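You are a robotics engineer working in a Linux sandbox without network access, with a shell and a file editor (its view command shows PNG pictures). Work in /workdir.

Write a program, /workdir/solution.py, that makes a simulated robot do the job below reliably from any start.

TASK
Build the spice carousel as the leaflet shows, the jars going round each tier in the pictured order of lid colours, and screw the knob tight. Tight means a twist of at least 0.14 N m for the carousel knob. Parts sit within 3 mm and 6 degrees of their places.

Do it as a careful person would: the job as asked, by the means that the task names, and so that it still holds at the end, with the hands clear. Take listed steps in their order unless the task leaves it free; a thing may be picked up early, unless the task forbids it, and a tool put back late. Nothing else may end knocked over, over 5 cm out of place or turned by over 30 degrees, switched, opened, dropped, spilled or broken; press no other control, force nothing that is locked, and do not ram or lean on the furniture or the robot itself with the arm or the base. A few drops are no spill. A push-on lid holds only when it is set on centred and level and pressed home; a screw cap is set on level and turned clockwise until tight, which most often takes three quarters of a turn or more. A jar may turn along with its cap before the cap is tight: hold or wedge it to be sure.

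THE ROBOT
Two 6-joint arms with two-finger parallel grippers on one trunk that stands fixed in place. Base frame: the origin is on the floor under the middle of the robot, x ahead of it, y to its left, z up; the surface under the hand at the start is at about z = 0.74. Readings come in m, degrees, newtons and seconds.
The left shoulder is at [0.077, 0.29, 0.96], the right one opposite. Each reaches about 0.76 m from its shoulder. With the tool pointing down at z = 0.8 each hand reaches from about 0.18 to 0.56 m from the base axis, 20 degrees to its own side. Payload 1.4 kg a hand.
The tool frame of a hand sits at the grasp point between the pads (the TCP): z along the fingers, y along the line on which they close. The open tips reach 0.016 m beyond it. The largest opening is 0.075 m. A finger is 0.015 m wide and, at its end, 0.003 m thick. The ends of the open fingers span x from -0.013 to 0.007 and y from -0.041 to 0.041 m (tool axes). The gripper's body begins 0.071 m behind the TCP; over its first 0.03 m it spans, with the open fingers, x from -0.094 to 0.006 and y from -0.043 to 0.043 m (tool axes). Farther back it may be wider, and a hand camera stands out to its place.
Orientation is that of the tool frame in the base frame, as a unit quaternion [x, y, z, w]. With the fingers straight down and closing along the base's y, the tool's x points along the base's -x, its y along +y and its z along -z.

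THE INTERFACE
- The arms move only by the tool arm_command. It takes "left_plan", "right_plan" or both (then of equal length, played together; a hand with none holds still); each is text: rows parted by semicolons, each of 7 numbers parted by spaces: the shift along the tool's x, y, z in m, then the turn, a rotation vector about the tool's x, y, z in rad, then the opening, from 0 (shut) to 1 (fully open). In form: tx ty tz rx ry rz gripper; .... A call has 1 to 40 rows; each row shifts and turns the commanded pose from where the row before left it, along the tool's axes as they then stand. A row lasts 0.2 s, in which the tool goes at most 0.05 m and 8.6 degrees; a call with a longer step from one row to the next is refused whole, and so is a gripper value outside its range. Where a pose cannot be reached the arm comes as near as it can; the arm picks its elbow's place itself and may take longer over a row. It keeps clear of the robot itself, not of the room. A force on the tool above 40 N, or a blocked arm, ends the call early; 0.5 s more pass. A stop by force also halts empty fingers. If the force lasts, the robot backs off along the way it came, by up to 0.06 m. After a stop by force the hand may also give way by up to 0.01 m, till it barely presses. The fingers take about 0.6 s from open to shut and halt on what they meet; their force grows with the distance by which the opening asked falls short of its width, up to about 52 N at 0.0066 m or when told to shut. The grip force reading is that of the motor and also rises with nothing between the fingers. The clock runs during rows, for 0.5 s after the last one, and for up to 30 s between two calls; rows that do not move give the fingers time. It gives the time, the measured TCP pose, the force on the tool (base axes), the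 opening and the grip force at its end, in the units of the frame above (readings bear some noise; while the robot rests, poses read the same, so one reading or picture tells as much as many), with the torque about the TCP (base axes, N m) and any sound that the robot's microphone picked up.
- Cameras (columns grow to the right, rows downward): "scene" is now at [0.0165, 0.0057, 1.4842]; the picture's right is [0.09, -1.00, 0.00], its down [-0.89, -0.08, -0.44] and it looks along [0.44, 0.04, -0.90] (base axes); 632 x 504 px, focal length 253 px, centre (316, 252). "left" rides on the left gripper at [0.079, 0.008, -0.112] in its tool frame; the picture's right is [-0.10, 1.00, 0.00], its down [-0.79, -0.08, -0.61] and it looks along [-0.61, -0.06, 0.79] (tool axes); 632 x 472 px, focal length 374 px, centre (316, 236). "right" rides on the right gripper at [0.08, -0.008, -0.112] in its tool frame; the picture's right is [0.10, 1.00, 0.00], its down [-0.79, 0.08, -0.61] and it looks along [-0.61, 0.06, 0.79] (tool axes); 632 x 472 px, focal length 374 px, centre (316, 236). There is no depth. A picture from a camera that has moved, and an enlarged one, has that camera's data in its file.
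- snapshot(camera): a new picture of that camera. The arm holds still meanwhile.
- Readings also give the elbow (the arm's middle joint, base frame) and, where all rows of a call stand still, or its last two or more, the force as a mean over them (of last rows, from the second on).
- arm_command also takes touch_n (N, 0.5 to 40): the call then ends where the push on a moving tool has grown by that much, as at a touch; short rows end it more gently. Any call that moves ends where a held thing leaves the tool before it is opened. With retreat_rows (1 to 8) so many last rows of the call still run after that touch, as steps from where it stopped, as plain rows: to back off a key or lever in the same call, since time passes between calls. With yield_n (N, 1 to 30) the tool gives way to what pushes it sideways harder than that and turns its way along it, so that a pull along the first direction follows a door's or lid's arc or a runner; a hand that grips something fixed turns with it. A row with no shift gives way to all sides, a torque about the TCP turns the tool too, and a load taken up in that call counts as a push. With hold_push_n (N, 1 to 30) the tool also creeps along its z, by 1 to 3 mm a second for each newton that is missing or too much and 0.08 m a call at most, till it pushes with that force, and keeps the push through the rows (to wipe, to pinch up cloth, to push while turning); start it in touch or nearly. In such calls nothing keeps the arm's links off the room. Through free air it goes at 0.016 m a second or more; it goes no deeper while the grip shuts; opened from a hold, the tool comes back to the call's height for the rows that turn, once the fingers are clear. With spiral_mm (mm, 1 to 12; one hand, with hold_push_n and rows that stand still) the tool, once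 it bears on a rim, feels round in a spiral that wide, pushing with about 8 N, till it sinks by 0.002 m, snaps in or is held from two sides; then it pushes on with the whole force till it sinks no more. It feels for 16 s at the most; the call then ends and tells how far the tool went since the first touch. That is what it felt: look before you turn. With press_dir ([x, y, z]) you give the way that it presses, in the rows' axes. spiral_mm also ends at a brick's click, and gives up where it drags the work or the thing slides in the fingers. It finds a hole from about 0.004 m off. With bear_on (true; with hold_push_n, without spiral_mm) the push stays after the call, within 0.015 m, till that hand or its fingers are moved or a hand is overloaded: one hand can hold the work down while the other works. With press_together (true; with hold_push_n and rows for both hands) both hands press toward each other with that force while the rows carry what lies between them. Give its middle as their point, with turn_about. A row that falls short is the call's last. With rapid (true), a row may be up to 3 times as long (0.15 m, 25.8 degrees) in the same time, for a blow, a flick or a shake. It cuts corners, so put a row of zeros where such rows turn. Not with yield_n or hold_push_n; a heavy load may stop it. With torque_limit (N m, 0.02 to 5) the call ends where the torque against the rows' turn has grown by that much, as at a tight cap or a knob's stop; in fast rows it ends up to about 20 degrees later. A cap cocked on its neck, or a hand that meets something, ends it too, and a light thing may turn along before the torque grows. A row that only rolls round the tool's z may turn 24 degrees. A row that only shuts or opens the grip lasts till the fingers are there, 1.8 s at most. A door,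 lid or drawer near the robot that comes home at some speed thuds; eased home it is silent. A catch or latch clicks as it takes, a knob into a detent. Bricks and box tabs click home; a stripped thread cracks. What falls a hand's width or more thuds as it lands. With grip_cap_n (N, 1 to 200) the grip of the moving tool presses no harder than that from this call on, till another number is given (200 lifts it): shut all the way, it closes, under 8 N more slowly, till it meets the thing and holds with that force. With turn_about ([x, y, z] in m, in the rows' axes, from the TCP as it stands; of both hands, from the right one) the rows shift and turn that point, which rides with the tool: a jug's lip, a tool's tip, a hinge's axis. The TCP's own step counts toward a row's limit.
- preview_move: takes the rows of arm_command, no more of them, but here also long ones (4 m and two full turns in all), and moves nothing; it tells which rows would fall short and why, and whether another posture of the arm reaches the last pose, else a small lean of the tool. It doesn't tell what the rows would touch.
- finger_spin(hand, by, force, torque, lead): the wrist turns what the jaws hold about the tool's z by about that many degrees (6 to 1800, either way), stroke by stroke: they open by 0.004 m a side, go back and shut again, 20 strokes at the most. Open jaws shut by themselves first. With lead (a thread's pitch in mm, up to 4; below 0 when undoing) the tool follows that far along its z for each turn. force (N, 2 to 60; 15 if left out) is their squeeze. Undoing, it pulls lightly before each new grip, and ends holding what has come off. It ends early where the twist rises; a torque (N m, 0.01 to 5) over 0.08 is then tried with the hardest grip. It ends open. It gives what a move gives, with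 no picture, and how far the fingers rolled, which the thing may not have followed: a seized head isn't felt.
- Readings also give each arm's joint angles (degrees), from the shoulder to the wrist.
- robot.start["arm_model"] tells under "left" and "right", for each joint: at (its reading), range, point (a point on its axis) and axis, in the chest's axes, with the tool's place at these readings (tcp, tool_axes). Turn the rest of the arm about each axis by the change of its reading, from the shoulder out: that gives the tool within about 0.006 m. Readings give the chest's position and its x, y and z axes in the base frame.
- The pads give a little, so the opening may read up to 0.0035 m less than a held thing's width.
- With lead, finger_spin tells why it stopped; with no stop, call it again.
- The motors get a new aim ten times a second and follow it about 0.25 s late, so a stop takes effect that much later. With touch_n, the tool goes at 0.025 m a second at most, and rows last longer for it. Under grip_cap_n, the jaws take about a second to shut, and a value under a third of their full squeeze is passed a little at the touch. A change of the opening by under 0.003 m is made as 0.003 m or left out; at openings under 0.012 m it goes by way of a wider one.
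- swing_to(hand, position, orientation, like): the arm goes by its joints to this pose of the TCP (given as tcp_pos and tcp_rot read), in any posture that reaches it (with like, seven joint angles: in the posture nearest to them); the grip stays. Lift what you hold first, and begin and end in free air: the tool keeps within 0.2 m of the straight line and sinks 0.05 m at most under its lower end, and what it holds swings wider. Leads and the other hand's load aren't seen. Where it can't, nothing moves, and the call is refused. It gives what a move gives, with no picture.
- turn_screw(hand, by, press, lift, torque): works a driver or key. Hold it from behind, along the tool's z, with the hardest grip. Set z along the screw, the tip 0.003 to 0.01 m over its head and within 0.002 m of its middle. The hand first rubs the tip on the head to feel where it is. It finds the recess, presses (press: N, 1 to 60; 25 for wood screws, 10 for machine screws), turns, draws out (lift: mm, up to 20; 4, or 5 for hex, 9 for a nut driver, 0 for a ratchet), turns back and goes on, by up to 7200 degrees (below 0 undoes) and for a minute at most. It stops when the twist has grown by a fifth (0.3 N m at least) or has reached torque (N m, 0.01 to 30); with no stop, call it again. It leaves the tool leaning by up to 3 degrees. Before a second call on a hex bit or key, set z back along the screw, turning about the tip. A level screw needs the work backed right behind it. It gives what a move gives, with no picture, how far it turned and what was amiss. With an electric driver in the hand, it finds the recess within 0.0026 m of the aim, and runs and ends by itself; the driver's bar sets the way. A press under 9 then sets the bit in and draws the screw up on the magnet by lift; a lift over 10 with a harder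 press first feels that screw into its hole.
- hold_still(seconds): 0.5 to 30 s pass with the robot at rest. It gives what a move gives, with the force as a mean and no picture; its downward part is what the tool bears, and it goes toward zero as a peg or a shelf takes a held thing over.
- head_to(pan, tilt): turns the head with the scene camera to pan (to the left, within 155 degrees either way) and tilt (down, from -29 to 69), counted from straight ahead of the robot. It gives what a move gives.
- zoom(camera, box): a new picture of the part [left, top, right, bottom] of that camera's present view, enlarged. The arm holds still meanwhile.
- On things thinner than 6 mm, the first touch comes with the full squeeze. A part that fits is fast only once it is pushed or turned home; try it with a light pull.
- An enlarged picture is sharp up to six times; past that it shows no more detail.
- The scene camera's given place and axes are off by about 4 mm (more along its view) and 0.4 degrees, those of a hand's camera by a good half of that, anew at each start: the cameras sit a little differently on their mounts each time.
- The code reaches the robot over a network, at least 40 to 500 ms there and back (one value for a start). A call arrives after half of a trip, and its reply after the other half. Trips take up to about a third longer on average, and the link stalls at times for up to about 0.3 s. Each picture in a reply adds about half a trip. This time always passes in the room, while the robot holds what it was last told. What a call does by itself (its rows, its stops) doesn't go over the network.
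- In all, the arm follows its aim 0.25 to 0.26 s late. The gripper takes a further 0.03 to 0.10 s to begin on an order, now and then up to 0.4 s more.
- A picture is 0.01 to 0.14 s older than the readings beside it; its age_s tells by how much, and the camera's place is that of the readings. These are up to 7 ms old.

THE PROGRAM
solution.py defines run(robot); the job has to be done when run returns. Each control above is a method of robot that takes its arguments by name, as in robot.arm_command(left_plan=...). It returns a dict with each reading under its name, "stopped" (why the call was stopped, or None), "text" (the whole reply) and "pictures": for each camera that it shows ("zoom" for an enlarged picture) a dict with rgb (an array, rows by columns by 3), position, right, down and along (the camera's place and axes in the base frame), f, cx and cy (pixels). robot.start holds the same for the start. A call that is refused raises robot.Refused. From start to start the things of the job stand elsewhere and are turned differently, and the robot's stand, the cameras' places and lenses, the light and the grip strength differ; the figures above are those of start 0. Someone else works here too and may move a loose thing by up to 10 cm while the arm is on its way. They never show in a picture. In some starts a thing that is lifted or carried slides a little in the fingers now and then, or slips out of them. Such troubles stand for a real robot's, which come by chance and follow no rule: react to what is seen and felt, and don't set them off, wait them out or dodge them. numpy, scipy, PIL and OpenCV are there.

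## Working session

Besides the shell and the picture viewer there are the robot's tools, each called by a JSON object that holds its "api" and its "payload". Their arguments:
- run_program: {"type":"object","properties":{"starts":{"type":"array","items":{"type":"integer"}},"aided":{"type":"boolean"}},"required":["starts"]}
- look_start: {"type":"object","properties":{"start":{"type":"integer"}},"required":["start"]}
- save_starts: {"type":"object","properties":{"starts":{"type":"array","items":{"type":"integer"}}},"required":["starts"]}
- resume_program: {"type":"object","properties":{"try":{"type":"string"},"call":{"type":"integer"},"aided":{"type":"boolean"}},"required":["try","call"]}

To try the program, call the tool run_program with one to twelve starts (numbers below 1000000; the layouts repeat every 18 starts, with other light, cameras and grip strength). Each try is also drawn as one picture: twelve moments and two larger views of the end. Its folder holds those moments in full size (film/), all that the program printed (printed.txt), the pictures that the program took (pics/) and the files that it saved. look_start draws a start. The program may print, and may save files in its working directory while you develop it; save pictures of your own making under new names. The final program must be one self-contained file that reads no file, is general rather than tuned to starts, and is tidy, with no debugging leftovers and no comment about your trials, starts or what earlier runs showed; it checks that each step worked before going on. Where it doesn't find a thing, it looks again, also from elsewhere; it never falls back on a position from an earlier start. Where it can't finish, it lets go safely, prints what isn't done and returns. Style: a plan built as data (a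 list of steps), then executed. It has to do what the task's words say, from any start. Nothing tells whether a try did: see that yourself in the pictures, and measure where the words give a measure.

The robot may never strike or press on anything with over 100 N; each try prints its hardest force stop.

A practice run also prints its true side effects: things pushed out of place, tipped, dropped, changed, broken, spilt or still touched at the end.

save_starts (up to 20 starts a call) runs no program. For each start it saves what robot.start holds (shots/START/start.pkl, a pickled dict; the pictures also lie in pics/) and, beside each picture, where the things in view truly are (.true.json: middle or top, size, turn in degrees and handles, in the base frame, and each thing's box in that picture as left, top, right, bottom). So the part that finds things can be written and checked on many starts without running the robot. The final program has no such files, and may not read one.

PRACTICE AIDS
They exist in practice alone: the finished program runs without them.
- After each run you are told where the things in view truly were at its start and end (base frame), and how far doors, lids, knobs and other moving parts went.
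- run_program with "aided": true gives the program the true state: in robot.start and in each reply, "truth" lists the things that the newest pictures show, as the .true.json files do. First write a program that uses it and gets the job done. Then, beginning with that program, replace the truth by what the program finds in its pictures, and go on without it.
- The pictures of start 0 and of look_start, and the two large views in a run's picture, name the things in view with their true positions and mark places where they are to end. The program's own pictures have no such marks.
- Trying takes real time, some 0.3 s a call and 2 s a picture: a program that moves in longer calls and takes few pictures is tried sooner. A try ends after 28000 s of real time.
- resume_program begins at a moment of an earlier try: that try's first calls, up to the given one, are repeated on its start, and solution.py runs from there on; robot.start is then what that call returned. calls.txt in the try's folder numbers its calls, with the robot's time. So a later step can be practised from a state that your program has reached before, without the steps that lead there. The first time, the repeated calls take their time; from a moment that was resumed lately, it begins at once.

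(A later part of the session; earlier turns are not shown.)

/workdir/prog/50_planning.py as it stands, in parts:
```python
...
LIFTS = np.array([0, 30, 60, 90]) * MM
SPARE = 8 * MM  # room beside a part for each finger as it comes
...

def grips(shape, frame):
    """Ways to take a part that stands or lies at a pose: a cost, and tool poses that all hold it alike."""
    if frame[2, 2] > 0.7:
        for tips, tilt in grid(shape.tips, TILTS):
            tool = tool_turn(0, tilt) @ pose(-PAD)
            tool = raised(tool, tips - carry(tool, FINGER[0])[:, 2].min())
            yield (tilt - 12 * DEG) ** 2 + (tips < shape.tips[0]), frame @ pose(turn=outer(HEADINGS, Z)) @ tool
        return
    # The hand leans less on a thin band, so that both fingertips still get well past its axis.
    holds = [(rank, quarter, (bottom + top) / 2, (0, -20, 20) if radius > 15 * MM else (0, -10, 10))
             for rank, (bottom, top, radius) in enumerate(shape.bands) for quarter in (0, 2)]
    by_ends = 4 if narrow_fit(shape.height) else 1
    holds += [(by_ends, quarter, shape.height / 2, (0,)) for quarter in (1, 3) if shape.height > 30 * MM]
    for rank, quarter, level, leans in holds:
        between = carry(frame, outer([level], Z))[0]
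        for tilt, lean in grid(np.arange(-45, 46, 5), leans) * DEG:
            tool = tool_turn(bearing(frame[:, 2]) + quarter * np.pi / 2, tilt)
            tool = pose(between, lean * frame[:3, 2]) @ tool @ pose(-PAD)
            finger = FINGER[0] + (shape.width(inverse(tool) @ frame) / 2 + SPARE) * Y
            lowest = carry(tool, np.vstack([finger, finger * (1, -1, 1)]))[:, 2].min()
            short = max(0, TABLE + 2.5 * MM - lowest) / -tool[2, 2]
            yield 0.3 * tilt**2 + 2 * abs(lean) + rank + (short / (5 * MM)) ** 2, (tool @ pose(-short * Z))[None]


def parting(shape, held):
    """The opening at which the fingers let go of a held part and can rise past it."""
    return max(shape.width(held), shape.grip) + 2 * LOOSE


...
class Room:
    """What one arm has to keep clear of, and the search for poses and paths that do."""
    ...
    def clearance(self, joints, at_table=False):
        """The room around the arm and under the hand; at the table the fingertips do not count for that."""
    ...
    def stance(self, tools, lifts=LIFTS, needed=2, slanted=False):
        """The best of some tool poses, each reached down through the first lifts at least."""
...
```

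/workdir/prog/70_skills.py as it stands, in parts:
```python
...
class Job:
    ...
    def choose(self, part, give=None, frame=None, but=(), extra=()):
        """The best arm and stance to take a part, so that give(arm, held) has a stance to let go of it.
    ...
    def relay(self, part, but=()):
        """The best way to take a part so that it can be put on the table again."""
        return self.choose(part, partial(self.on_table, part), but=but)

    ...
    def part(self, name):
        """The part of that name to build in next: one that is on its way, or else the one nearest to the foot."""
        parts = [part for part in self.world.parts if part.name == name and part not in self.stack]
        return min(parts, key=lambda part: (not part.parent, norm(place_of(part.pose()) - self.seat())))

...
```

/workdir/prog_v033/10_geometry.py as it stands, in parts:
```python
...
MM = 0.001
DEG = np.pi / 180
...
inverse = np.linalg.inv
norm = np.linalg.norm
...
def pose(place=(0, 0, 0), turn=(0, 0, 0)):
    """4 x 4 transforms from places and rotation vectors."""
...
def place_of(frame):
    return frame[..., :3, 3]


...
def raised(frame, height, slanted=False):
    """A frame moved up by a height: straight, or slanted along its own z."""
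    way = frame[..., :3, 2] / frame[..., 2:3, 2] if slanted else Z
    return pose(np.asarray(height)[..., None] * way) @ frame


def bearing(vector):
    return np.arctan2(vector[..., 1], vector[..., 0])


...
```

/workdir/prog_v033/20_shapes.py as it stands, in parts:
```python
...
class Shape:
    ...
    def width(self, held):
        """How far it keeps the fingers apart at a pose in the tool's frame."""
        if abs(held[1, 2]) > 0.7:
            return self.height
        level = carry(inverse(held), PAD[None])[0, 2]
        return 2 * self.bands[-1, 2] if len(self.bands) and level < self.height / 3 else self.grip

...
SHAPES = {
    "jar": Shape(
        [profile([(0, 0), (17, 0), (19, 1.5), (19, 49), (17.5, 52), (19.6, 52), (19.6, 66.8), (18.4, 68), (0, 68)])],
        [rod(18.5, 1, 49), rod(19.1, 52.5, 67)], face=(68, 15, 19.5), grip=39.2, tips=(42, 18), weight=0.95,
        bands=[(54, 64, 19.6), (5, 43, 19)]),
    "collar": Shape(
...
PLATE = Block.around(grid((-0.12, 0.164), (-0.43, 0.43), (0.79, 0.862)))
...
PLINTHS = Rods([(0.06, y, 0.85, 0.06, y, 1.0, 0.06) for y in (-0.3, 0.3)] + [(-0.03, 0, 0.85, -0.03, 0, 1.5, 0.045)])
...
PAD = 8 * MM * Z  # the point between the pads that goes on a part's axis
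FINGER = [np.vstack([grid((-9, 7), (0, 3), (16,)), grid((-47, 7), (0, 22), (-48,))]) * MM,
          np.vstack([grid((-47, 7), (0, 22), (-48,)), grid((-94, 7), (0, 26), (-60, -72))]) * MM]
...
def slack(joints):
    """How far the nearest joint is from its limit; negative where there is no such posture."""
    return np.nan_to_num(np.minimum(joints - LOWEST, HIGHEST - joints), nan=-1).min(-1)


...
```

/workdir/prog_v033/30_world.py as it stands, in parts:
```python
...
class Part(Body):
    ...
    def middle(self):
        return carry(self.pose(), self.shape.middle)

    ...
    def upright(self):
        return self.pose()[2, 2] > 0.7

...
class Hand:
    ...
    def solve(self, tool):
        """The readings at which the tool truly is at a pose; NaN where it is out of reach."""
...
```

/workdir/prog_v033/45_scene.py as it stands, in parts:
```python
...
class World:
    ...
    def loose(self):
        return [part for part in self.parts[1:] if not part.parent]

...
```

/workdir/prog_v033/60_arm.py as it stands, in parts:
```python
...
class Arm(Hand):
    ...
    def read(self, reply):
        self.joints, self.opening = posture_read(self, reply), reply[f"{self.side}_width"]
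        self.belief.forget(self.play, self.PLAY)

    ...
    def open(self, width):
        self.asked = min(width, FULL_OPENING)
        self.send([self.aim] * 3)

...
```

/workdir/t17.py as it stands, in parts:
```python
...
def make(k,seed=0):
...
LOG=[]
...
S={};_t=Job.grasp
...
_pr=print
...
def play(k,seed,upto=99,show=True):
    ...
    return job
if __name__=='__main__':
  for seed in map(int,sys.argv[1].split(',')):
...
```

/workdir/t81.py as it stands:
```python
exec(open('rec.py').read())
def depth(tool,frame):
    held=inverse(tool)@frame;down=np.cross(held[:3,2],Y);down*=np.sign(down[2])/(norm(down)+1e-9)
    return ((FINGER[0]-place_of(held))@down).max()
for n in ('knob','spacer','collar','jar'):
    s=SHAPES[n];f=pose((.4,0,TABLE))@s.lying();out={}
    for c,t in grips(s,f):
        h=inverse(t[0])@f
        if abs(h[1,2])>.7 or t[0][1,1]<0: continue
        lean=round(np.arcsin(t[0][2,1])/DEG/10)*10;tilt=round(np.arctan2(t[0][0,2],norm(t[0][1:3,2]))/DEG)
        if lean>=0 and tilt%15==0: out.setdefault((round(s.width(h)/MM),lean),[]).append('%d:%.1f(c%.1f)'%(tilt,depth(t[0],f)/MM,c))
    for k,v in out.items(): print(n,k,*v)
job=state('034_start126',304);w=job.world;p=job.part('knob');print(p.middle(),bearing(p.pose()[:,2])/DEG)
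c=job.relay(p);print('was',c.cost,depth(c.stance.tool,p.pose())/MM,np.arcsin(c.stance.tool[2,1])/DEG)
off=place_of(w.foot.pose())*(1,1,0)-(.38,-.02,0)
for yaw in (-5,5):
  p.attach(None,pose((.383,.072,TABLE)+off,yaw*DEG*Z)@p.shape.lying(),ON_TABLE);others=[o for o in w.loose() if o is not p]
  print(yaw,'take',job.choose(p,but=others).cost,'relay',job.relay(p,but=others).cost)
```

```bash
cd /workdir && sed -i 's/np.arange(-45, 46, 5), leans/np.arange(-50, 51, 5), leans/' prog/50_planning.py && ./build.sh final && cat rec.py | head -30 && time python3 t81.py
```

```text
exec(open('/workdir/lib.py').read())
NAMES={'chili':'red','paprika':'orange','turmeric':'yellow','cumin':'brown','pepper':'black','garlic':'white','oregano':'green','mint':'teal','thyme':'blue','sumac':'purple','ginger':'pink','sage':'grey'}
def tname(n):
    w=n.split()
    return NAMES.get(w[0]) or next((k for k in ('foot','turntable','collar','spacer','knob') if k in w),n)
def load(run):
    R=pickle.load(open(f'/workdir/runs/{run}/rec.pkl','rb'))
    return R
def pic(p):
    return {**p,'rgb':cv2.imdecode(p['rgb'],1) if np.ndim(p['rgb'])<3 else p['rgb']}
class _U(pickle.Unpickler):
    def persistent_load(s,i):
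        return None if i=='robot' else globals()[i[4:]] if i.startswith('cls') else SHAPES[i[6:]]
def state(run,n): return _U(open(f'/workdir/runs/{run}/state_{n:04d}.pkl','rb')).load()
class Refused(Exception): pass
knob (33, 0) -45:12.0(c0.2) -30:11.8(c0.1) -15:10.8(c0.0) 0:9.1(c0.0) 15:8.9(c0.0) 30:10.1(c0.1) 45:10.6(c0.2)
knob (33, 20) -45:6.6(c4.0) -30:6.6(c2.5) -15:6.7(c1.5) 0:6.8(c0.9) 15:4.9(c1.3) 30:5.1(c2.0) 45:5.2(c2.8)
knob (24, 0) -45:10.5(c1.4) -30:10.8(c1.2) -15:10.8(c1.0) 0:9.1(c1.0) 15:8.9(c1.0) 30:10.0(c1.1) 45:10.3(c1.2)
knob (24, 10) -45:7.2(c4.0) -30:7.3(c2.7) -15:7.4(c1.9) 0:7.5(c1.4) 15:5.7(c1.8) 30:5.9(c2.3) 45:6.0(c2.9)
spacer (24, 0) -45:9.4(c0.7) -30:9.4(c0.3) -15:9.4(c0.0) 0:8.0(c0.0) 15:9.4(c0.0) 30:9.4(c0.1) 45:9.4(c0.3)
spacer (24, 10) -45:5.5(c3.9) -30:5.5(c2.3) -15:5.5(c1.3) 0:5.5(c0.6) 15:5.5(c1.1) 30:5.5(c1.7) 45:5.5(c2.6)
collar (28, 0) -45:11.3(c0.2) -30:11.3(c0.1) -15:10.1(c0.0) 0:8.0(c0.0) 15:9.5(c0.0) 30:10.4(c0.1) 45:10.6(c0.2)
collar (28, 10) -45:7.1(c2.5) -30:7.1(c1.4) -15:7.1(c0.7) 0:7.1(c0.4) 15:7.1(c0.6) 30:7.1(c1.0) 45:7.1(c1.5)
jar (39, 0) -45:12.0(c0.2) -30:11.5(c0.1) -15:10.1(c0.0) 0:8.1(c0.0) 15:9.5(c0.0) 30:10.4(c0.1) 45:10.6(c0.2) -45:12.0(c1.2) -30:11.5(c1.1) -15:10.1(c1.0) 0:8.1(c1.0) 15:9.5(c1.0) 30:10.4(c1.1) 45:10.6(c1.2)
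jar (39, 20) -45:7.2(c2.8) -30:7.2(c1.8) -15:7.2(c1.1) 0:7.2(c0.7) 15:7.1(c1.0) 30:7.1(c1.4) 45:7.1(c1.9) -45:6.8(c4.1) -30:6.8(c3.0) -15:6.8(c2.2) 0:6.8(c1.8) 15:6.6(c2.1)
jar (38, 20) 30:6.7(c2.5) 45:6.7(c3.1)
[[0.375 0.103 0.755]] 15.15134432436902
was 6.035434864826611 5.645047302972363 -9.92084317497708
-5 take 2.4436352288874916 relay 4.455057783915785
5 take 3.919027730617276 relay 5.929416612243958
real	0m21.029s
user	0m19.067s
sys	0m1.774s
```

```bash
cd /workdir && cat prog/70_skills.py prog/80_run.py | sed -n 380,660p
```

```text
    def close_on(self, arm, part, width):
        arm.shut(GRIP_FORCE)
        if not -3.5 * MM < arm.opening - width < 2 * MM:
            arm.open(width + 2 * SPARE)
            if not part.parent:
                self.lose(part)
            raise Trouble(f"the fingers did not close on the {part.name} part")

    def bring(self, arm, stance, place, gap, tolerance, helped=False):
        """Carry the load to a gap above place(); returns the tool's pose as a function of that height."""
        part, frame = arm.load, stance.tool @ arm.load.local()
        heading, lean = heading_of(stance.tool), np.arccos(frame[2, 2].clip(-1, 1))
        top = frame[2, 3] + stance.lift - place()[2]

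        def over(height):
            return holding_tools(part.local(), place() + height * Z, heading, lean)

        self.world.check(self.close_up(place() + 0.13 * circle(4)))
        arm.travel(arm.posture(over(top)))
        self.check_load(arm)
        arm.dive(over(gap + 2 * MM))
        self.home_in(arm, lambda: over(gap), lambda: place_of(part.local())[None], tolerance, helped)
        return over

    def let_go(self, arm, goal):
        """Open, rise, and look whether the part is now at its goal: a parent, a pose on it and its doubt."""
        part, opening, arm.load = arm.load, parting(arm.load.shape, arm.load.local()), None
        part.attach(*goal)
        arm.open(opening)
        if part.parent:
            self.jolt()
        arm.rise()
        if not self.seen_at(part, goal, arm):
            raise Trouble(f"the {part.name} part is not seen in its place")

    def jolt(self):
        """A touch may have shifted the foot, and the turntables spin and rock on the post."""
        self.world.foot.loosen(spread((1.5, 1.5, 0), 0))
        for part in self.stack:
            if part.name == "turntable":
                part.loosen(spread((0.2, 0.2, 0), (0.8, 0.8, 2)))

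    def put_down(self, arm, hardship=lambda frame: 0):
        """Put the load on the table, at a pose from which it is not hard to go on."""
        part, offers = arm.load, []
        for stance in islice(self.table_stances(part, arm, part.local()), 16):
            offers.append((hardship(stance.tool @ part.local()), stance))
            if offers[-1][0] < EASY:
                break
        if not offers:
            raise Trouble(f"there is no room to put the {part.name} part down")
        stance = min(offers, key=lambda offer: offer[0])[1]
        spot = place_of(stance.tool @ part.local())
        over = self.bring(arm, stance, lambda: spot, 6 * MM, 4 * MM)
        arm.settle(over(-MM), free=False)
        frame = part.pose()
        if part.upright():
            rest = pose(turn=bearing(frame[:, 0]) * Z)
        else:
            rest = pose(turn=bearing(frame[:, 2]) * Z) @ part.shape.lying()
        place = (place_of(frame) - place_of(rest)) * (1, 1, 0) + TABLE * Z
        self.let_go(arm, (None, pose(place) @ rest, spread((3, 3, 0.1), (0.02, 0.02, 6))))

    def recover(self):
        """Back off from the parts, and find out whether a hand has lost what it held."""
        self.jolt()
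        for arm in self.arms:
            if arm.load:
                arm.shut(GRIP_FORCE)
                if arm.opening < EMPTY:
                    self.lose(arm.load)
            arm.rise()

    # ------------------------------------------------------------------------ the steps

    def do(self, action, name):
        """Carry out one step of the plan, in several attempts if need be."""
        for attempt in range(ATTEMPTS):
            self.world.unrest = 0.3 * attempt
            try:
                if attempt:
                    self.recover()
                self.find_all()
                for arm in self.arms:
                    if arm.load and (arm.load.name != name or attempt % 3 == 2):
                        self.put_down(arm)
                return getattr(self, action)(name)
            except self.mishaps as trouble:
                print(f"{action} {name}: {trouble}")
        raise Trouble(f"{ATTEMPTS} attempts failed")

    def take_stock(self, _):
        """Note how far the parts are spread: that much of the table is surely there to use."""
        places = np.array([place_of(part.pose()) for part in self.world.parts])
        self.world.widen(0.06)
        (near, right, _), (far, left, _) = places.min(0), places.max(0)
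        self.spots = grid(np.arange(max(near, 0.26), far, 0.03), np.arange(right, left, 0.03), (TABLE,))

    def make_room(self, _):
        """Set aside the parts which the growing carousel would shut in."""
        for part in self.world.loose():
            later = self.later_cost(part, part.pose())
            if later > EASY and self.choose(part).cost < later - 0.5 and self.relay(part).arm:
                self.set_aside(part, self.seat())

    def thread(self, name):
        """Slide a part down the post."""
        part = self.part(name)
        if part.parent is not self.world.foot:
            self.slide_on(part)
        self.stack.append(part)

    def slide_on(self, part):
        arm, stance = self.fetch(part, partial(self.on_post, part))
        depth = place_of(stance.tool @ part.local())[2] - self.post_top()[2]
        seat = self.seat(part) - place_of(self.world.foot.pose())

        def goal():
            turn = turn_of(inverse(self.world.foot.pose()) @ part.pose()) * Z
            return self.world.foot, pose(seat, turn), spread((0.4, 0.4, 0.5), (0.3, 0.3, 5))

        over = self.bring(arm, stance, self.post_top, 4 * MM, 1.3 * MM, helped=True)
        self.goals[part] = goal()
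        arm.settle(over(-10 * MM), rows=24, free=False)
        if place_of(part.pose())[2] - self.post_top()[2] > -3.5 * MM:
            raise Trouble(f"the {part.name} did not go onto the post")
        arm.glide(over(depth), pace=0.006, free=False)
        self.let_go(arm, goal())

    def load(self, lid):
        """Set a jar in its ring, which is first spun round to the arm if it is hard to reach."""
        jar, (tier, spot) = self.part(lid), self.ring(lid)

        def ring():
            return carry(tier.pose(), spot[None])[0]

        def give(arm, held):
            return self.in_ring(jar, ring(), arm, held)

        for _ in range(3):
            way = place_of(self.nearest_arm(jar).base) - self.seat()
            turn = wrapped(bearing(way) - bearing(ring() - self.seat()), -90 * DEG)
            if (jar.parent or abs(turn) < 30 * DEG or self.ring_cost(jar, ring()) < EASY
                    or self.choose(jar, give).cost < 1.5 * EASY):
                break
            self.spin(tier, turn.clip(-MOST_SPIN, MOST_SPIN))
        if jar.parent is not tier:
            arm, stance = self.fetch(jar, give)
            self.goals[jar] = tier, pose(spot), spread((1, 1, 0.3), 0.2)
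            over = self.bring(arm, stance, ring, RING_DEPTH + 5 * MM, 1.5 * MM)
            self.seat_jar(arm, over(-MM))

    def seat_jar(self, arm, tool):
        """Press the held jar into its ring, feeling around if it sits on the rim, and let go."""
        jar = arm.load
        tier, local, _ = self.goals[jar]
        for shift in (0 * X, *3 * MM * circle(4)):
            arm.settle(pose(shift) @ tool, free=False)
            if (jar.pose() - tier.pose() @ local)[2, 3] < RING_DEPTH / 2:
                return self.let_go(arm, self.goals[jar])
        raise Trouble(f"the {jar.name} jar did not go into its ring")

    def spin(self, tier, turn):
        """Spin a tier by carrying one of its jars round, if there is one that lends itself to it."""
        jars = self.world.riders(tier)

        def swung(frame, turns):
            return pose(self.seat(), outer(turns, Z)) @ pose(-self.seat()) @ frame

        def at_end(jar, arm, held):
            room = Room(self.world, arm, parting(jar.shape, held), but=jars)
            return room.stance(swung(jar.pose() @ inverse(held), [turn]))

        offers = [(*self.choose(jar, partial(at_end, jar)), jar) for jar in jars]
        cost, arm, stance, jar = min(offers, key=lambda offer: offer[0], default=(np.inf, None, None, None))
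        if cost > 3 * EASY:
            return
        self.grasp(jar, arm, stance)
        tools, begun = swung(arm.pose(), np.linspace(0, turn, 12)), bearing(place_of(jar.pose()) - self.seat())
        try:
            arm.follow(np.vstack([arm.joints, arm.posture(raised(tools[1:], 3 * MM))]), 0.005, free=False)
        finally:
            tier.rest = tier.rest @ pose(turn=(bearing(place_of(jar.pose()) - self.seat()) - begun) * Z)
            tier.loosen(spread(0, (1, 1, 3)))
        self.seat_jar(arm, tools[-1])

    def tighten(self, _):
        """Turn the knob clockwise, stroke by stroke, until it keeps withstanding the torque and sits on its collar."""
        if self.stack[-1].name != "knob":
            self.thread("knob")
        knob = self.stack[-1]
        arm, stroke = self.stroke(knob)

        def tools(height=0):
            return pose(place_of(self.world.foot.pose()) + height * Z) @ stroke

        self.give_way(arm)
        arm.asked = knob.shape.grip + 2 * SPARE
        arm.travel(arm.posture(tools(LIFTS[2])[0]))
        if self.look(arm).get(knob, 1) < LOST and not self.shown(knob):
            self.lose(knob)
            raise Trouble("the knob has left the post")
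        arm.dive(tools()[0])
        held = 0
        for _ in range(MOST_STROKES):
            knob.loosen(spread((0, 0, 0.5), 0))
            self.home_in(arm, lambda: tools()[0], lambda: PAD[None], 2 * MM)
            self.close_on(arm, knob, knob.shape.grip)
            begun, path, proof = heading_of(arm.pose()), arm.posture(tools(-MM)), 0
            try:
                arm.follow(np.vstack([arm.joints, path[1:]]), 0.035, free=False, torque_limit=TIGHT)
            except Tight as stop:
                proof = 3 if stop.args[0] >= FIRM else 1
            turn = wrapped(begun - heading_of(arm.pose()), -60 * DEG)
            knob.rest = raised(knob.rest, -PITCH * turn / (2 * np.pi))
            arm.open(knob.shape.grip + 2 * SPARE)
            held = proof + (held if turn < 10 * DEG else 0)
            if held >= PROOF:
                break
            back = arm.posture(tools()[:1 + abs(path - arm.joints).sum(1).argmin()])
            arm.follow(np.vstack([arm.joints, back[::-1]]), 0.045, free=False)
        else:
            raise Trouble("the knob turns without getting tight")
        arm.rise()
        knob.loosen(spread((0, 0, 1), 0))
        self.look(arm)
        self.world.check(self.close_up(knob.rods().skin()))
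        if place_of(knob.pose())[2] - self.seat()[2] > 3 * MM:
            raise Trouble("the knob has jammed above its collar")

    def inspect(self, name):
        """With the hands clear, see that each jar of a tier is in its ring, and put it back if not."""
        self.give_way()
        for jar in map(self.part, LOWER if name == "lower tier" else UPPER):
            if not jar.parent or not self.seen_at(jar, self.goals[jar]):
                self.find_all()
                self.load(jar.name)
                raise Trouble(f"the {jar.name} jar had left its ring")

    def finish(self):
        """Put down what a hand still holds, and take both hands clear."""
        for _ in range(3):
            try:
                self.recover()
                for arm in self.arms:
                    if arm.load:
                        self.put_down(arm)
                return self.give_way()
            except self.mishaps as trouble:
                print(f"Clearing the hands: {trouble}")


def run(robot):
    job, steps = Job(robot), list(PLAN)
    try:
        job.prepare()
        while steps:
            job.do(*steps[0])
            steps.pop(0)
    except job.mishaps as trouble:
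        print(f"Giving up: {trouble}")
    job.finish()
    print("Not done: " + "; ".join(map(" ".join, steps)) if steps else "The carousel is built and its knob is tight.")
```

```bash
cd /workdir && cat lib.py | head -12; export OMP_NUM_THREADS=1 OPENBLAS_NUM_THREADS=1; (python3 t17.py 0 0 1 2 3 4 5 6 7 8 > /tmp/a.txt 2>&1 &) ; timeout 570 python3 t17.py 0 9 10 11 12 13 14 15 16 17 > /tmp/b.txt 2>&1; cat /tmp/a.txt /tmp/b.txt
```

```text
import glob,os
os.environ['OPENBLAS_NUM_THREADS']='1'
for _f in sorted(glob.glob('/workdir/prog/[0-8]*.py')): exec(compile(open(_f).read(),_f,'exec'))
import pickle,time,sys
from PIL import Image
np.set_printoptions(precision=3,suppress=True,linewidth=170)
def overlay(v,parts,sc=1,grades={}):
    im=(np.clip(v.image*.62,0,1)**.8*255).astype(np.uint8)
    if sc!=1: im=cv2.resize(im,None,fx=sc,fy=sc,interpolation=cv2.INTER_CUBIC)
    for p in parts:
        u,n,s=v.edges([p],np.zeros(6))
        for x in u: cv2.circle(im,tuple(((x+.5)*sc*16-8).astype(int)),14,(0,255,0) if grades.get(p,1)>SEEN else (255,0,255),-1,cv2.LINE_AA,4)
0 | 0 | 55s | knob [0.354 0.086] 10s: knob l 2.2 t10 h14 l90
Traceback (most recent call last):
  File "/workdir/t17.py", line 70, in <module>
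    for k in map(int,sys.argv[2:]): play(k,seed)
                                    ~~~~^^^^^^^^
  File "/workdir/t17.py", line 63, in play
    try: job.do(action,name)
         ~~~~~~^^^^^^^^^^^^^
  File "/workdir/prog/70_skills.py", line 462, in do
    self.find_all()
    ~~~~~~~~~~~~~^^
  File "/workdir/prog/70_skills.py", line 119, in find_all
    self.survey(self.panorama())
                ~~~~~~~~~~~~~^^
  File "/workdir/prog/70_skills.py", line 68, in panorama
    height, width = np.array(self.whole.image.shape[:2]) // 4
                             ^^^^^^^^^^^^^^^^
AttributeError: 'NoneType' object has no attribute 'image'
9 | 0 | 52s
10 | 0 | 36s
11 | 0 | 53s | carousel  14s: knob l 0.4 t-20 h-73 l90, put standing [0.44 0.36]
12 | 0 | 38s
13 | 0 | 44s | knob  0s: r stroke 80 slack 39 tilt 45
14 | 0 | 48s | carousel  13s: blue r 0.1 t5 h30 l90, put standing [ 0.35 -0.31]
15 | 0 | 38s
16 | 0 | 34s
17 | 0 | 57s | carousel  14s: collar r 0.2 t-10 h40 l90, put standing [ 0.35 -0.26]
```

```bash
cd /workdir && cat > t83.py <<'E'
import sys
sys.argv=sys.argv[:1]
src=open('t17.py').read().split("if __name__")[0]
exec(src)
import traceback
try: play(1,0)
except Exception as e:
    _pr(repr(e),LOG,S['name'])
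    job=S['job']
    for p in job.world.parts: _pr(p.name,p.known,place_of(p.pose()),bearing(p.pose()[:,2])/DEG if not p.upright() else '')
E
(python3 t17.py 0 2 3 4 5 6 7 8 > /tmp/a.txt 2>&1 &) ; time python3 t83.py
```

```text
AttributeError("'NoneType' object has no attribute 'image'") ['there is no grip on the knob part'] knob
foot True [ 0.348 -0.005  0.74 ] 
collar True [ 0.348 -0.005  0.758] 
turntable True [ 0.348 -0.005  0.77 ] 
white True [0.299 0.023 0.776] 
black True [0.348 0.052 0.776] 
brown True [0.398 0.023 0.776] 
yellow True [ 0.398 -0.034  0.776] 
orange True [ 0.348 -0.062  0.776] 
red True [ 0.299 -0.034  0.776] 
spacer True [ 0.348 -0.005  0.81 ] 
turntable True [ 0.348 -0.005  0.86 ] 
collar True [ 0.348 -0.005  0.9  ] 
knob False [ 0.191 -0.225  0.752] 112.38168087914578
grey True [ 0.38  -0.212  0.74 ] 
pink True [0.414 0.183 0.74 ] 
purple True [0.295 0.414 0.74 ] 
blue True [ 0.301 -0.224  0.74 ] 
teal True [0.366 0.253 0.74 ] 
green True [ 0.296 -0.145  0.74 ] 
real	0m49.550s
user	0m44.478s
sys	0m4.480s
```

```bash
cd /workdir && cat > t84.py <<'E'
import sys
sys.argv=sys.argv[:1]
exec(open('t17.py').read().split("if __name__")[0])
def depth(tool,frame):
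    held=inverse(tool)@frame;down=np.cross(held[:3,2],Y);down*=np.sign(down[2])/(norm(down)+1e-9)
    return ((FINGER[0]-place_of(held))@down).max()
job=make(1,0);kn=job.part('knob');f=kn.pose();_pr(kn.middle(),bearing(f[:,2])/DEG,SHAPES['knob'].bands)
for p in job.world.parts: _pr(p.name,place_of(p.pose()))
others=[o for o in job.world.loose() if o is not kn]
_pr('relay',job.relay(kn).cost,job.relay(kn,but=others).cost,'take',job.choose(kn).cost)
for c,t in grips(kn.shape,f):
    for arm in job.arms:
        s=slack(arm.solve(t))[0]
        if s>0:
            h=inverse(t[0])@f;w=kn.shape.width(h)
            room=Room(job.world,arm,(w,w+2*SPARE),but=[kn])
            J=arm.solve(raised(t[:,None],LIFTS))[0]
            _pr(arm.side,'c %.1f w %.0f lean %.0f'%(c,w/MM,np.arcsin(t[0][2,1])/DEG),'z',t[0][:3,2],'slack',(slack(J)/DEG).round(),'clr',(np.array([room.clearance(j,True) for j in J[:2]]).ravel()/MM).round(),'depth %.1f'%(depth(t[0],f)/MM))
E
python3 t84.py | head -120; grep -i -n "knob" runs/033_start127/printed.txt | head; cat /tmp/a.txt
```

```text
[[ 0.18  -0.198  0.755]] 112.38168087914578 [[0.036 0.05  0.016]
 [0.003 0.013 0.012]]
foot [ 0.348 -0.005  0.74 ]
collar [0.266 0.131 0.74 ]
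turntable [ 0.394 -0.386  0.74 ]
white [0.223 0.271 0.74 ]
black [ 0.211 -0.06   0.74 ]
brown [ 0.392 -0.127  0.74 ]
yellow [0.518 0.112 0.74 ]
orange [ 0.487 -0.052  0.74 ]
red [0.195 0.032 0.74 ]
spacer [0.358 0.17  0.74 ]
turntable [0.468 0.435 0.74 ]
collar [0.268 0.202 0.74 ]
knob [ 0.191 -0.225  0.752]
grey [ 0.38  -0.212  0.74 ]
pink [0.414 0.183 0.74 ]
purple [0.295 0.414 0.74 ]
blue [ 0.301 -0.224  0.74 ]
teal [0.366 0.253 0.74 ]
green [ 0.296 -0.145  0.74 ]
relay inf 5.417077742659494 take inf
right c 0.2 w 33 lean 0 z [ 0.292 -0.708 -0.643] slack [35. 31. 25. 20.] clr [-86. -11. -81.  19.] depth 11.9
right c 4.7 w 33 lean -20 z [ 0.465 -0.642 -0.61 ] slack [37. 32. 26. 21.] clr [-84. -20. -78.  10.] depth 6.6
right c 4.7 w 33 lean 20 z [ 0.122 -0.783 -0.61 ] slack [26. 22. 17. 12.] clr [-84. -20. -81.  10.] depth 6.6
right c 0.2 w 33 lean 0 z [ 0.269 -0.654 -0.707] slack [40. 35. 29. 23.] clr [-95.  -1. -65.  29.] depth 12.0
right c 4.0 w 33 lean -20 z [ 0.465 -0.578 -0.67 ] slack [43. 37. 31. 25.] clr [-93. -10. -63.  20.] depth 6.6
right c 4.0 w 33 lean 20 z [ 0.077 -0.738 -0.67 ] slack [29. 25. 19. 14.] clr [-80. -10. -66.  20.] depth 6.6
right c 0.1 w 33 lean 0 z [ 0.245 -0.594 -0.766] slack [44. 38. 32. 25.] clr [-79.   9. -49.  39.] depth 12.0
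right c 3.4 w 33 lean -20 z [ 0.462 -0.511 -0.725] slack [43. 42. 35. 28.] clr [-78.  -1. -48.  29.] depth 6.6
right c 3.4 w 33 lean 20 z [ 0.032 -0.688 -0.725] slack [32. 27. 22. 16.] clr [-70.  -1. -52.  29.] depth 6.6
right c 0.1 w 33 lean 0 z [ 0.218 -0.53  -0.819] slack [43. 42. 35. 28.] clr [-64.  19. -43.  49.] depth 12.0
right c 2.9 w 33 lean -20 z [ 0.455 -0.439 -0.775] slack [38. 38. 39. 32.] clr [-63.   8. -43.  38.] depth 6.6
right c 2.9 w 33 lean 20 z [-0.014 -0.632 -0.775] slack [35. 30. 24. 18.] clr [-61.   8. -43.  38.] depth 6.6
right c 0.1 w 33 lean 0 z [ 0.19  -0.462 -0.866] slack [39. 39. 38. 30.] clr [-50.  29. -43.  59.] depth 11.8
right c 2.5 w 33 lean -20 z [ 0.445 -0.364 -0.818] slack [33. 34. 35. 36.] clr [-50.  17. -43.  47.] depth 6.6
right c 2.5 w 33 lean 20 z [-0.059 -0.572 -0.818] slack [38. 32. 26. 19.] clr [-51.  17. -43.  47.] depth 6.6
right c 0.1 w 33 lean 0 z [ 0.161 -0.391 -0.906] slack [35. 36. 38. 33.] clr [-42.  39. -43.  69.] depth 11.6
right c 2.1 w 33 lean -20 z [ 0.431 -0.286 -0.856] slack [28. 29. 31. 34.] clr [-43.  27. -43.  57.] depth 6.7
right c 2.1 w 33 lean 20 z [-0.104 -0.507 -0.856] slack [41. 34. 28. 21.] clr [-43.  27. -43.  57.] depth 6.7
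right c 0.0 w 33 lean 0 z [ 0.13  -0.316 -0.94 ] slack [32. 33. 35. 35.] clr [-43.  49. -43.  79.] depth 11.2
right c 1.8 w 33 lean -20 z [ 0.414 -0.207 -0.886] slack [24. 25. 27. 30.] clr [-42.  35. -43.  65.] depth 6.7
right c 1.8 w 33 lean 20 z [-0.149 -0.438 -0.886] slack [43. 36. 30. 23.] clr [-43.  35. -41.  65.] depth 6.7
right c 0.0 w 33 lean 0 z [ 0.099 -0.239 -0.966] slack [28. 30. 32. 36.] clr [-42.  56. -42.  86.] depth 10.8
right c 1.5 w 33 lean -20 z [ 0.394 -0.125 -0.911] slack [19. 21. 23. 27.] clr [-43.  44. -43.  74.] depth 6.7
right c 1.5 w 33 lean 20 z [-0.192 -0.366 -0.911] slack [42. 38. 31. 24.] clr [-43.  44. -36.  74.] depth 6.7
right c 0.0 w 33 lean 0 z [ 0.066 -0.161 -0.985] slack [25. 27. 30. 34.] clr [-43.  60. -41.  90.] depth 10.3
right c 1.2 w 33 lean -20 z [ 0.371 -0.043 -0.928] slack [14. 16. 20. 24.] clr [-43.  49. -43.  79.] depth 6.8
right c 1.2 w 33 lean 20 z [-0.233 -0.292 -0.928] slack [40. 40. 33. 25.] clr [-43.  49. -34.  79.] depth 6.8
right c 0.0 w 33 lean 0 z [ 0.033 -0.081 -0.996] slack [22. 24. 28. 32.] clr [-43.  65. -40.  95.] depth 9.7
right c 1.0 w 33 lean -20 z [ 0.345  0.04  -0.938] slack [10. 13. 16. 21.] clr [-43.  53. -43.  83.] depth 6.8
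right c 1.0 w 33 lean 20 z [-0.273 -0.215 -0.938] slack [38. 39. 34. 26.] clr [-43.  53. -32.  83.] depth 6.8
right c 0.0 w 33 lean 0 z [-0.  0. -1.] slack [20. 22. 25. 30.] clr [-42.  69. -37.  99.] depth 9.1
right c 0.9 w 33 lean -20 z [ 0.317  0.122 -0.941] slack [ 6.  9. 13. 18.] clr [-43.  56. -43.  86.] depth 6.8
right c 0.9 w 33 lean 20 z [-0.311 -0.136 -0.941] slack [36. 38. 35. 27.] clr [-39.  56. -30.  86.] depth 6.8
right c 0.0 w 33 lean 0 z [-0.033  0.081 -0.996] slack [17. 20. 23. 28.] clr [-43.  72. -39. 102.] depth 8.3
right c 1.0 w 33 lean -20 z [ 0.286  0.204 -0.936] slack [ 2.  6. 10. 16.] clr [-43.  56. -43.  86.] depth 5.4
right c 1.0 w 33 lean 20 z [-0.346 -0.057 -0.936] slack [35. 37. 35. 28.] clr [-35.  56. -28.  86.] depth 5.4
right c 0.0 w 33 lean 0 z [-0.066  0.161 -0.985] slack [15. 18. 22. 27.] clr [-43.  71. -39. 101.] depth 8.3
right c 1.2 w 33 lean 20 z [-0.379  0.024 -0.925] slack [34. 35. 36. 28.] clr [-31.  55. -25.  85.] depth 4.9
right c 0.0 w 33 lean 0 z [-0.099  0.239 -0.966] slack [13. 16. 20. 25.] clr [-43.  69. -38.  99.] depth 8.9
right c 1.3 w 33 lean 20 z [-0.409  0.103 -0.907] slack [33. 34. 36. 28.] clr [-27.  54. -23.  84.] depth 4.9
right c 0.0 w 33 lean 0 z [-0.13   0.316 -0.94 ] slack [12. 15. 19. 24.] clr [-43.  67. -37.  97.] depth 9.4
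right c 1.5 w 33 lean 20 z [-0.436  0.182 -0.881] slack [32. 34. 36. 27.] clr [-24.  52. -21.  82.] depth 5.0
right c 0.1 w 33 lean 0 z [-0.161  0.391 -0.906] slack [11. 14. 18. 23.] clr [-43.  65. -36.  95.] depth 9.8
right c 1.7 w 33 lean 20 z [-0.459  0.26  -0.849] slack [32. 33. 33. 27.] clr [-20.  50. -20.  80.] depth 5.0
right c 0.1 w 33 lean 0 z [-0.19   0.462 -0.866] slack [11. 14. 18. 23.] clr [-42.  62. -34.  92.] depth 10.1
right c 2.0 w 33 lean 20 z [-0.479  0.336 -0.811] slack [29. 29. 29. 26.] clr [-18.  48. -19.  78.] depth 5.1
right c 0.1 w 33 lean 0 z [-0.218  0.53  -0.819] slack [12. 14. 18. 23.] clr [-39.  55. -33.  85.] depth 10.3
right c 2.2 w 33 lean 20 z [-0.496  0.409 -0.766] slack [24. 24. 24. 24.] clr [-14.  45. -18.  75.] depth 5.1
right c 0.1 w 33 lean 0 z [-0.245  0.594 -0.766] slack [13. 15. 18. 20.] clr [-39.  42. -31.  72.] depth 10.5
right c 2.5 w 33 lean 20 z [-0.508  0.479 -0.716] slack [19. 19. 19. 19.] clr [-12.  37. -17.  67.] depth 5.1
right c 0.2 w 33 lean 0 z [-0.269  0.654 -0.707] slack [12. 12. 12. 12.] clr [-37.  28. -30.  58.] depth 10.6
right c 2.8 w 33 lean 20 z [-0.517  0.545 -0.66 ] slack [13. 13. 13. 13.] clr [-11.  24. -16.  54.] depth 5.2
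right c 0.2 w 33 lean 0 z [-0.292  0.708 -0.643] slack [4. 4. 4. 4.] clr [-35.  15. -28.  45.] depth 10.6
right c 3.1 w 33 lean 20 z [-0.522  0.608 -0.599] slack [8. 8. 8. 8.] clr [-10.  11. -17.  41.] depth 5.2
right c 0.2 w 33 lean 0 z [-0.292  0.708 -0.643] slack [29. 27. 27. 27.] clr [-23. -11. -25.  19.] depth 12.0
right c 4.8 w 33 lean 20 z [-0.058  0.799 -0.599] slack [22. 21. 20. 21.] clr [-24. -21. -39.   9.] depth 4.7
right c 4.8 w 33 lean -20 z [-0.522  0.608 -0.599] slack [41. 39. 34. 27.] clr [ -6. -21. -16.   9.] depth 4.7
right c 0.2 w 33 lean 0 z [-0.269  0.654 -0.707] slack [26. 24. 24. 26.] clr [-27.  -1. -27.  29.] depth 11.8
right c 4.1 w 33 lean 20 z [-0.017  0.751 -0.66 ] slack [17. 16. 16. 17.] clr [-29. -12. -43.  18.] depth 4.8
right c 4.1 w 33 lean -20 z [-0.517  0.545 -0.66 ] slack [38. 37. 35. 27.] clr [ -7. -12. -16.  18.] depth 4.8
right c 0.1 w 33 lean 0 z [-0.245  0.594 -0.766] slack [22. 22. 22. 24.] clr [-29.   9. -28.  39.] depth 11.6
right c 3.5 w 33 lean 20 z [ 0.023  0.698 -0.716] slack [12. 12. 12. 15.] clr [-34.  -3. -43.  27.] depth 4.8
right c 3.5 w 33 lean -20 z [-0.508  0.479 -0.716] slack [36. 36. 36. 28.] clr [ -8.  -3. -16.  27.] depth 4.8
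right c 0.1 w 33 lean 0 z [-0.218  0.53  -0.819] slack [19. 19. 21. 23.] clr [-30.  19. -29.  49.] depth 11.3
right c 3.0 w 33 lean 20 z [ 0.064  0.639 -0.766] slack [ 7.  8.  9. 12.] clr [-41.   7. -41.  37.] depth 4.8
right c 3.0 w 33 lean -20 z [-0.496  0.409 -0.766] slack [35. 34. 35. 28.] clr [ -9.   7. -16.  37.] depth 4.8
right c 0.1 w 33 lean 0 z [-0.19   0.462 -0.866] slack [17. 17. 19. 22.] clr [-33.  29. -30.  59.] depth 10.9
right c 2.5 w 33 lean 20 z [ 0.104  0.576 -0.811] slack [ 3.  4.  7. 11.] clr [-39.  16. -43.  46.] depth 4.8
right c 2.5 w 33 lean -20 z [-0.479  0.336 -0.811] slack [33. 33. 35. 29.] clr [-10.  16. -17.  46.] depth 4.8
right c 0.1 w 33 lean 0 z [-0.161  0.391 -0.906] slack [15. 16. 18. 22.] clr [-35.  39. -30.  69.] depth 10.4
right c 2.2 w 33 lean -20 z [-0.459  0.26  -0.849] slack [32. 33. 34. 29.] clr [-12.  25. -18.  55.] depth 4.7
right c 0.0 w 33 lean 0 z [-0.13   0.316 -0.94 ] slack [13. 15. 18. 22.] clr [-37.  49. -30.  79.] depth 9.8
right c 1.8 w 33 lean -20 z [-0.436  0.182 -0.881] slack [32. 32. 34. 28.] clr [-13.  34. -19.  64.] depth 4.7
right c 0.0 w 33 lean 0 z [-0.099  0.239 -0.966] slack [12. 14. 17. 22.] clr [-39.  56. -30.  86.] depth 9.2
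right c 1.5 w 33 lean -20 z [-0.409  0.103 -0.907] slack [31. 32. 34. 28.] clr [-15.  42. -18.  72.] depth 4.7
right c 0.0 w 33 lean 0 z [-0.066  0.161 -0.985] slack [12. 14. 18. 22.] clr [-41.  60. -30.  90.] depth 8.4
right c 1.3 w 33 lean -20 z [-0.379  0.024 -0.925] slack [31. 32. 33. 28.] clr [-16.  49. -18.  79.] depth 4.6
right c 0.0 w 33 lean 0 z [-0.033  0.081 -0.996] slack [12. 14. 18. 23.] clr [-43.  65. -31.  95.] depth 8.3
right c 1.1 w 33 lean -20 z [-0.346 -0.057 -0.936] slack [29. 29. 29. 27.] clr [-18.  53. -19.  83.] depth 5.2
right c 0.0 w 33 lean 0 z [ 0. -0. -1.] slack [12. 15. 19. 21.] clr [-42.  69. -33.  99.] depth 8.8
right c 0.9 w 33 lean -20 z [-0.311 -0.136 -0.941] slack [25. 25. 25. 25.] clr [-21.  56. -19.  86.] depth 6.5
left c 0.0 w 33 lean 0 z [ 0.033 -0.081 -0.996] slack [ 14.  10.   2. -57.] clr [-43.  72. -34. 102.] depth 9.3
right c 0.0 w 33 lean 0 z [ 0.033 -0.081 -0.996] slack [13. 15. 15. 15.] clr [-43.  72. -34. 102.] depth 9.3
left c 1.0 w 33 lean -20 z [-0.273 -0.215 -0.938] slack [22. 20. 15.  8.] clr [-23.  56. -21.  86.] depth 6.6
right c 1.0 w 33 lean -20 z [-0.273 -0.215 -0.938] slack [22. 22. 22. 22.] clr [-23.  56. -21.  86.] depth 6.6
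left c 0.0 w 33 lean 0 z [ 0.066 -0.161 -0.985] slack [30. 28. 24. 18.] clr [-43.  71. -35. 101.] depth 9.7
right c 0.0 w 33 lean 0 z [ 0.066 -0.161 -0.985] slack [9. 9. 9. 9.] clr [-43.  71. -35. 101.] depth 9.7
left c 1.2 w 33 lean 20 z [ 0.371 -0.043 -0.928] slack [18. 15. 10. -1.] clr [-43.  55. -42.  85.] depth 6.5
left c 1.2 w 33 lean -20 z [-0.233 -0.292 -0.928] slack [36. 34. 31. 27.] clr [-26.  55. -22.  85.] depth 6.5
right c 1.2 w 33 lean -20 z [-0.233 -0.292 -0.928] slack [18. 18. 18. 18.] clr [-26.  55. -22.  85.] depth 6.5
left c 0.0 w 33 lean 0 z [ 0.099 -0.239 -0.966] slack [42. 40. 37. 32.] clr [-42.  69. -37.  99.] depth 10.1
right c 0.0 w 33 lean 0 z [ 0.099 -0.239 -0.966] slack [4. 4. 4. 4.] clr [-43.  69. -37.  99.] depth 10.1
left c 1.3 w 33 lean 20 z [ 0.394 -0.125 -0.911] slack [33. 31. 28. 23.] clr [-43.  54. -43.  84.] depth 6.5
left c 1.3 w 33 lean -20 z [-0.192 -0.366 -0.911] slack [47. 46. 43. 39.] clr [-29.  54. -23.  84.] depth 6.5
right c 1.3 w 33 lean -20 z [-0.192 -0.366 -0.911] slack [14. 14. 14. 14.] clr [-29.  54. -23.  84.] depth 6.5
left c 0.0 w 33 lean 0 z [ 0.13  -0.316 -0.94 ] slack [52. 50. 47. 43.] clr [-43.  67. -38.  97.] depth 10.3
left c 1.5 w 33 lean 20 z [ 0.414 -0.207 -0.886] slack [45. 43. 40. 36.] clr [-43.  53. -43.  83.] depth 6.4
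left c 1.5 w 33 lean -20 z [-0.149 -0.438 -0.886] slack [57. 55. 53. 49.] clr [-32.  53. -25.  83.] depth 6.4
1:thread knob: the right arm was stopped: stopped in row 7 (right hand): the held thing left the tool; the commanded pose is now the measured one
3:The carousel is built and its knob is tight.
2 | 0 | 45s | carousel  4s: orange r 0.1 t50 h50 l90, put standing [ 0.34 -0.01] | teal [0.612 0.095] 13s: spin 80, purple r 1.5 t60 h-30 l90Traceback (most recent call last):
  File "/workdir/t84.py", line 18, in <module>
    _pr(arm.side,'c %.1f w %.0f lean %.0f'%(c,w/MM,np.arcsin(t[0][2,1])/DEG),'z',t[0][:3,2],'slack',(slack(J)/DEG).round(),'clr',(np.array([room.clearance(j,True) for j in J[:2]]).ravel()/MM).round(),'depth %.1f'%(depth(t[0],f)/MM))
    ~~~^^^^^^^^^^^^^^^^^^^^^^^^^^^^^^^^^^^^^^^^^^^^^^^^^^^^^^^^^^^^^^^^^^^^^^^^^^^^^^^^^^^^^^^^^^^^^^^^^^^^^^^^^^^^^^^^^^^^^^^^^^^^^^^^^^^^^^^^^^^^^^^^^^^^^^^^^^^^^^^^^^^^^^^^^^^^^^^^^^^^^^^^^^^^^^^^^^^^^^^^^^^^^^^^^^^^^^^^^^^^^^^^^
BrokenPipeError: [Errno 32] Broken pipe
```

```bash
cd /workdir && cat > t84.py <<'E'
import sys
sys.argv=sys.argv[:1]
exec(open('t17.py').read().split("if __name__")[0])
def depth(tool,frame):
    held=inverse(tool)@frame;down=np.cross(held[:3,2],Y);down*=np.sign(down[2])/(norm(down)+1e-9)
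    return ((FINGER[0]-place_of(held))@down).max()
job=make(1,0);kn=job.part('knob');f=kn.pose();_pr(kn.middle(),bearing(f[:,2])/DEG,SHAPES['knob'].bands)
others=[o for o in job.world.loose() if o is not kn]
def show(c):
    if not c.arm: return _pr('none')
    t=c.stance.tool;h=inverse(t)@f
    _pr(c.arm.side,'cost %.1f w %.0f lean %.0f'%(c.cost,kn.shape.width(h)/MM,np.arcsin(t[2,1])/DEG),'x',t[:3,0],'z',t[:3,2],'depth %.1f'%(depth(t,f)/MM),c.stance.lift,c.stance.slanted,'room',np.array(Room(job.world,c.arm,(kn.shape.width(h),kn.shape.width(h)+2*SPARE),but=[kn]).clearance(c.arm.solve(t),True))/MM)
_pr(PLATE.__dict__, PLINTHS.rows, FINGER, PAD)
show(job.relay(kn));show(job.relay(kn,but=others));show(job.choose(kn,but=others))
src=open('prog_v033/50_planning.py').read();exec(src[src.index('def grips'):src.index('def parting')])
_pr('v033');show(job.relay(kn));show(job.relay(kn,but=others));show(job.choose(kn,but=others))
E
python3 t84.py; cat /tmp/a.txt; ls runs | tail -30; grep -n "PLATE\b\|PLINTHS\|PLATE_EDGE" prog/[1-4]*.py
```

```text
[[ 0.18  -0.198  0.755]] 112.38168087914578 [[0.036 0.05  0.016]
 [0.003 0.013 0.012]]
{'planes': array([[-1.   , -0.   , -0.   , -0.12 ],
       [ 0.   , -1.   ,  0.   , -0.43 ],
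       [-0.   , -0.   , -1.   ,  0.79 ],
       [-0.   , -0.   ,  1.   , -0.862],
       [ 0.   ,  1.   , -0.   , -0.43 ],
       [ 1.   , -0.   , -0.   , -0.164]])} [[ 0.06  -0.3    0.85   0.06  -0.3    1.     0.06 ]
 [ 0.06   0.3    0.85   0.06   0.3    1.     0.06 ]
 [-0.03   0.     0.85  -0.03   0.     1.5    0.045]] [array([[-0.009,  0.   ,  0.016],
       [-0.009,  0.003,  0.016],
       [ 0.007,  0.   ,  0.016],
       [ 0.007,  0.003,  0.016],
       [-0.047,  0.   , -0.048],
       [-0.047,  0.022, -0.048],
       [ 0.007,  0.   , -0.048],
       [ 0.007,  0.022, -0.048]]), array([[-0.047,  0.   , -0.048],
       [-0.047,  0.022, -0.048],
       [ 0.007,  0.   , -0.048],
       [ 0.007,  0.022, -0.048],
       [-0.094,  0.   , -0.06 ],
       [-0.094,  0.   , -0.072],
       [-0.094,  0.026, -0.06 ],
       [-0.094,  0.026, -0.072],
       [ 0.007,  0.   , -0.06 ],
       [ 0.007,  0.   , -0.072],
       [ 0.007,  0.026, -0.06 ],
       [ 0.007,  0.026, -0.072]])] [0.    0.    0.008]
none
right cost 5.4 w 58 lean 0 x [-0.708 -0.292  0.643] z [-0.594 -0.245 -0.766] depth 10.5 0.06 True room [-19.527   7.094]
right cost 3.3 w 58 lean 0 x [-0.708 -0.292  0.643] z [-0.594 -0.245 -0.766] depth 10.5 0.06 True room [-19.527   7.094]
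v033
right cost 8.8 w 24 lean -20 x [-0.288  0.899  0.329] z [-0.436  0.182 -0.881] depth 1.6 0.09 True room [ 5.321 33.735]
right cost 5.4 w 58 lean 0 x [-0.708 -0.292  0.643] z [-0.594 -0.245 -0.766] depth 10.5 0.06 True room [-19.527   7.094]
right cost 3.3 w 58 lean 0 x [-0.708 -0.292  0.643] z [-0.594 -0.245 -0.766] depth 10.5 0.06 True room [-19.527   7.094]
2 | 0 | 45s | carousel  4s: orange r 0.1 t50 h50 l90, put standing [ 0.34 -0.01] | teal [0.612 0.095] 13s: spin 80, purple r 1.5 t60 h-30 l90
3 | 0 | 50s | purple [ 0.386 -0.182] 8s: path 3s
027_start102
027_start103
027_start104
027_start105
027_start106
027_start107
027_start108
027_start109
027_start110
027_start117
028_start0
028_start5
029_start0
030_start5
031_start3
031_start8
032_start8
033_start118
033_start119
033_start120
033_start121
033_start122
033_start123
033_start124
033_start125
033_start126
033_start127
033_start128
033_start129
034_start126
prog/20_shapes.py:145:PLATE = Block.around(grid((-0.12, 0.164), (-0.43, 0.43), (0.79, 0.862)))
prog/20_shapes.py:146:PLATE_EDGE = np.array([[(0.1626, -0.25, 0.86), (0.1626, 0.25, 0.86)]])
prog/20_shapes.py:147:PLINTHS = Rods([(0.06, y, 0.85, 0.06, y, 1.0, 0.06) for y in (-0.3, 0.3)] + [(-0.03, 0, 0.85, -0.03, 0, 1.5, 0.045)])
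prog/30_world.py:207:        heights = points @ PLATE.planes[:, :3].T + PLATE.planes[:, 3] - margins
prog/30_world.py:209:        return nearest.max(), PLATE.planes[nearest.argmax(), :3]
prog/45_scene.py:45:        solids = [PLATE, *self.leaflet]
```

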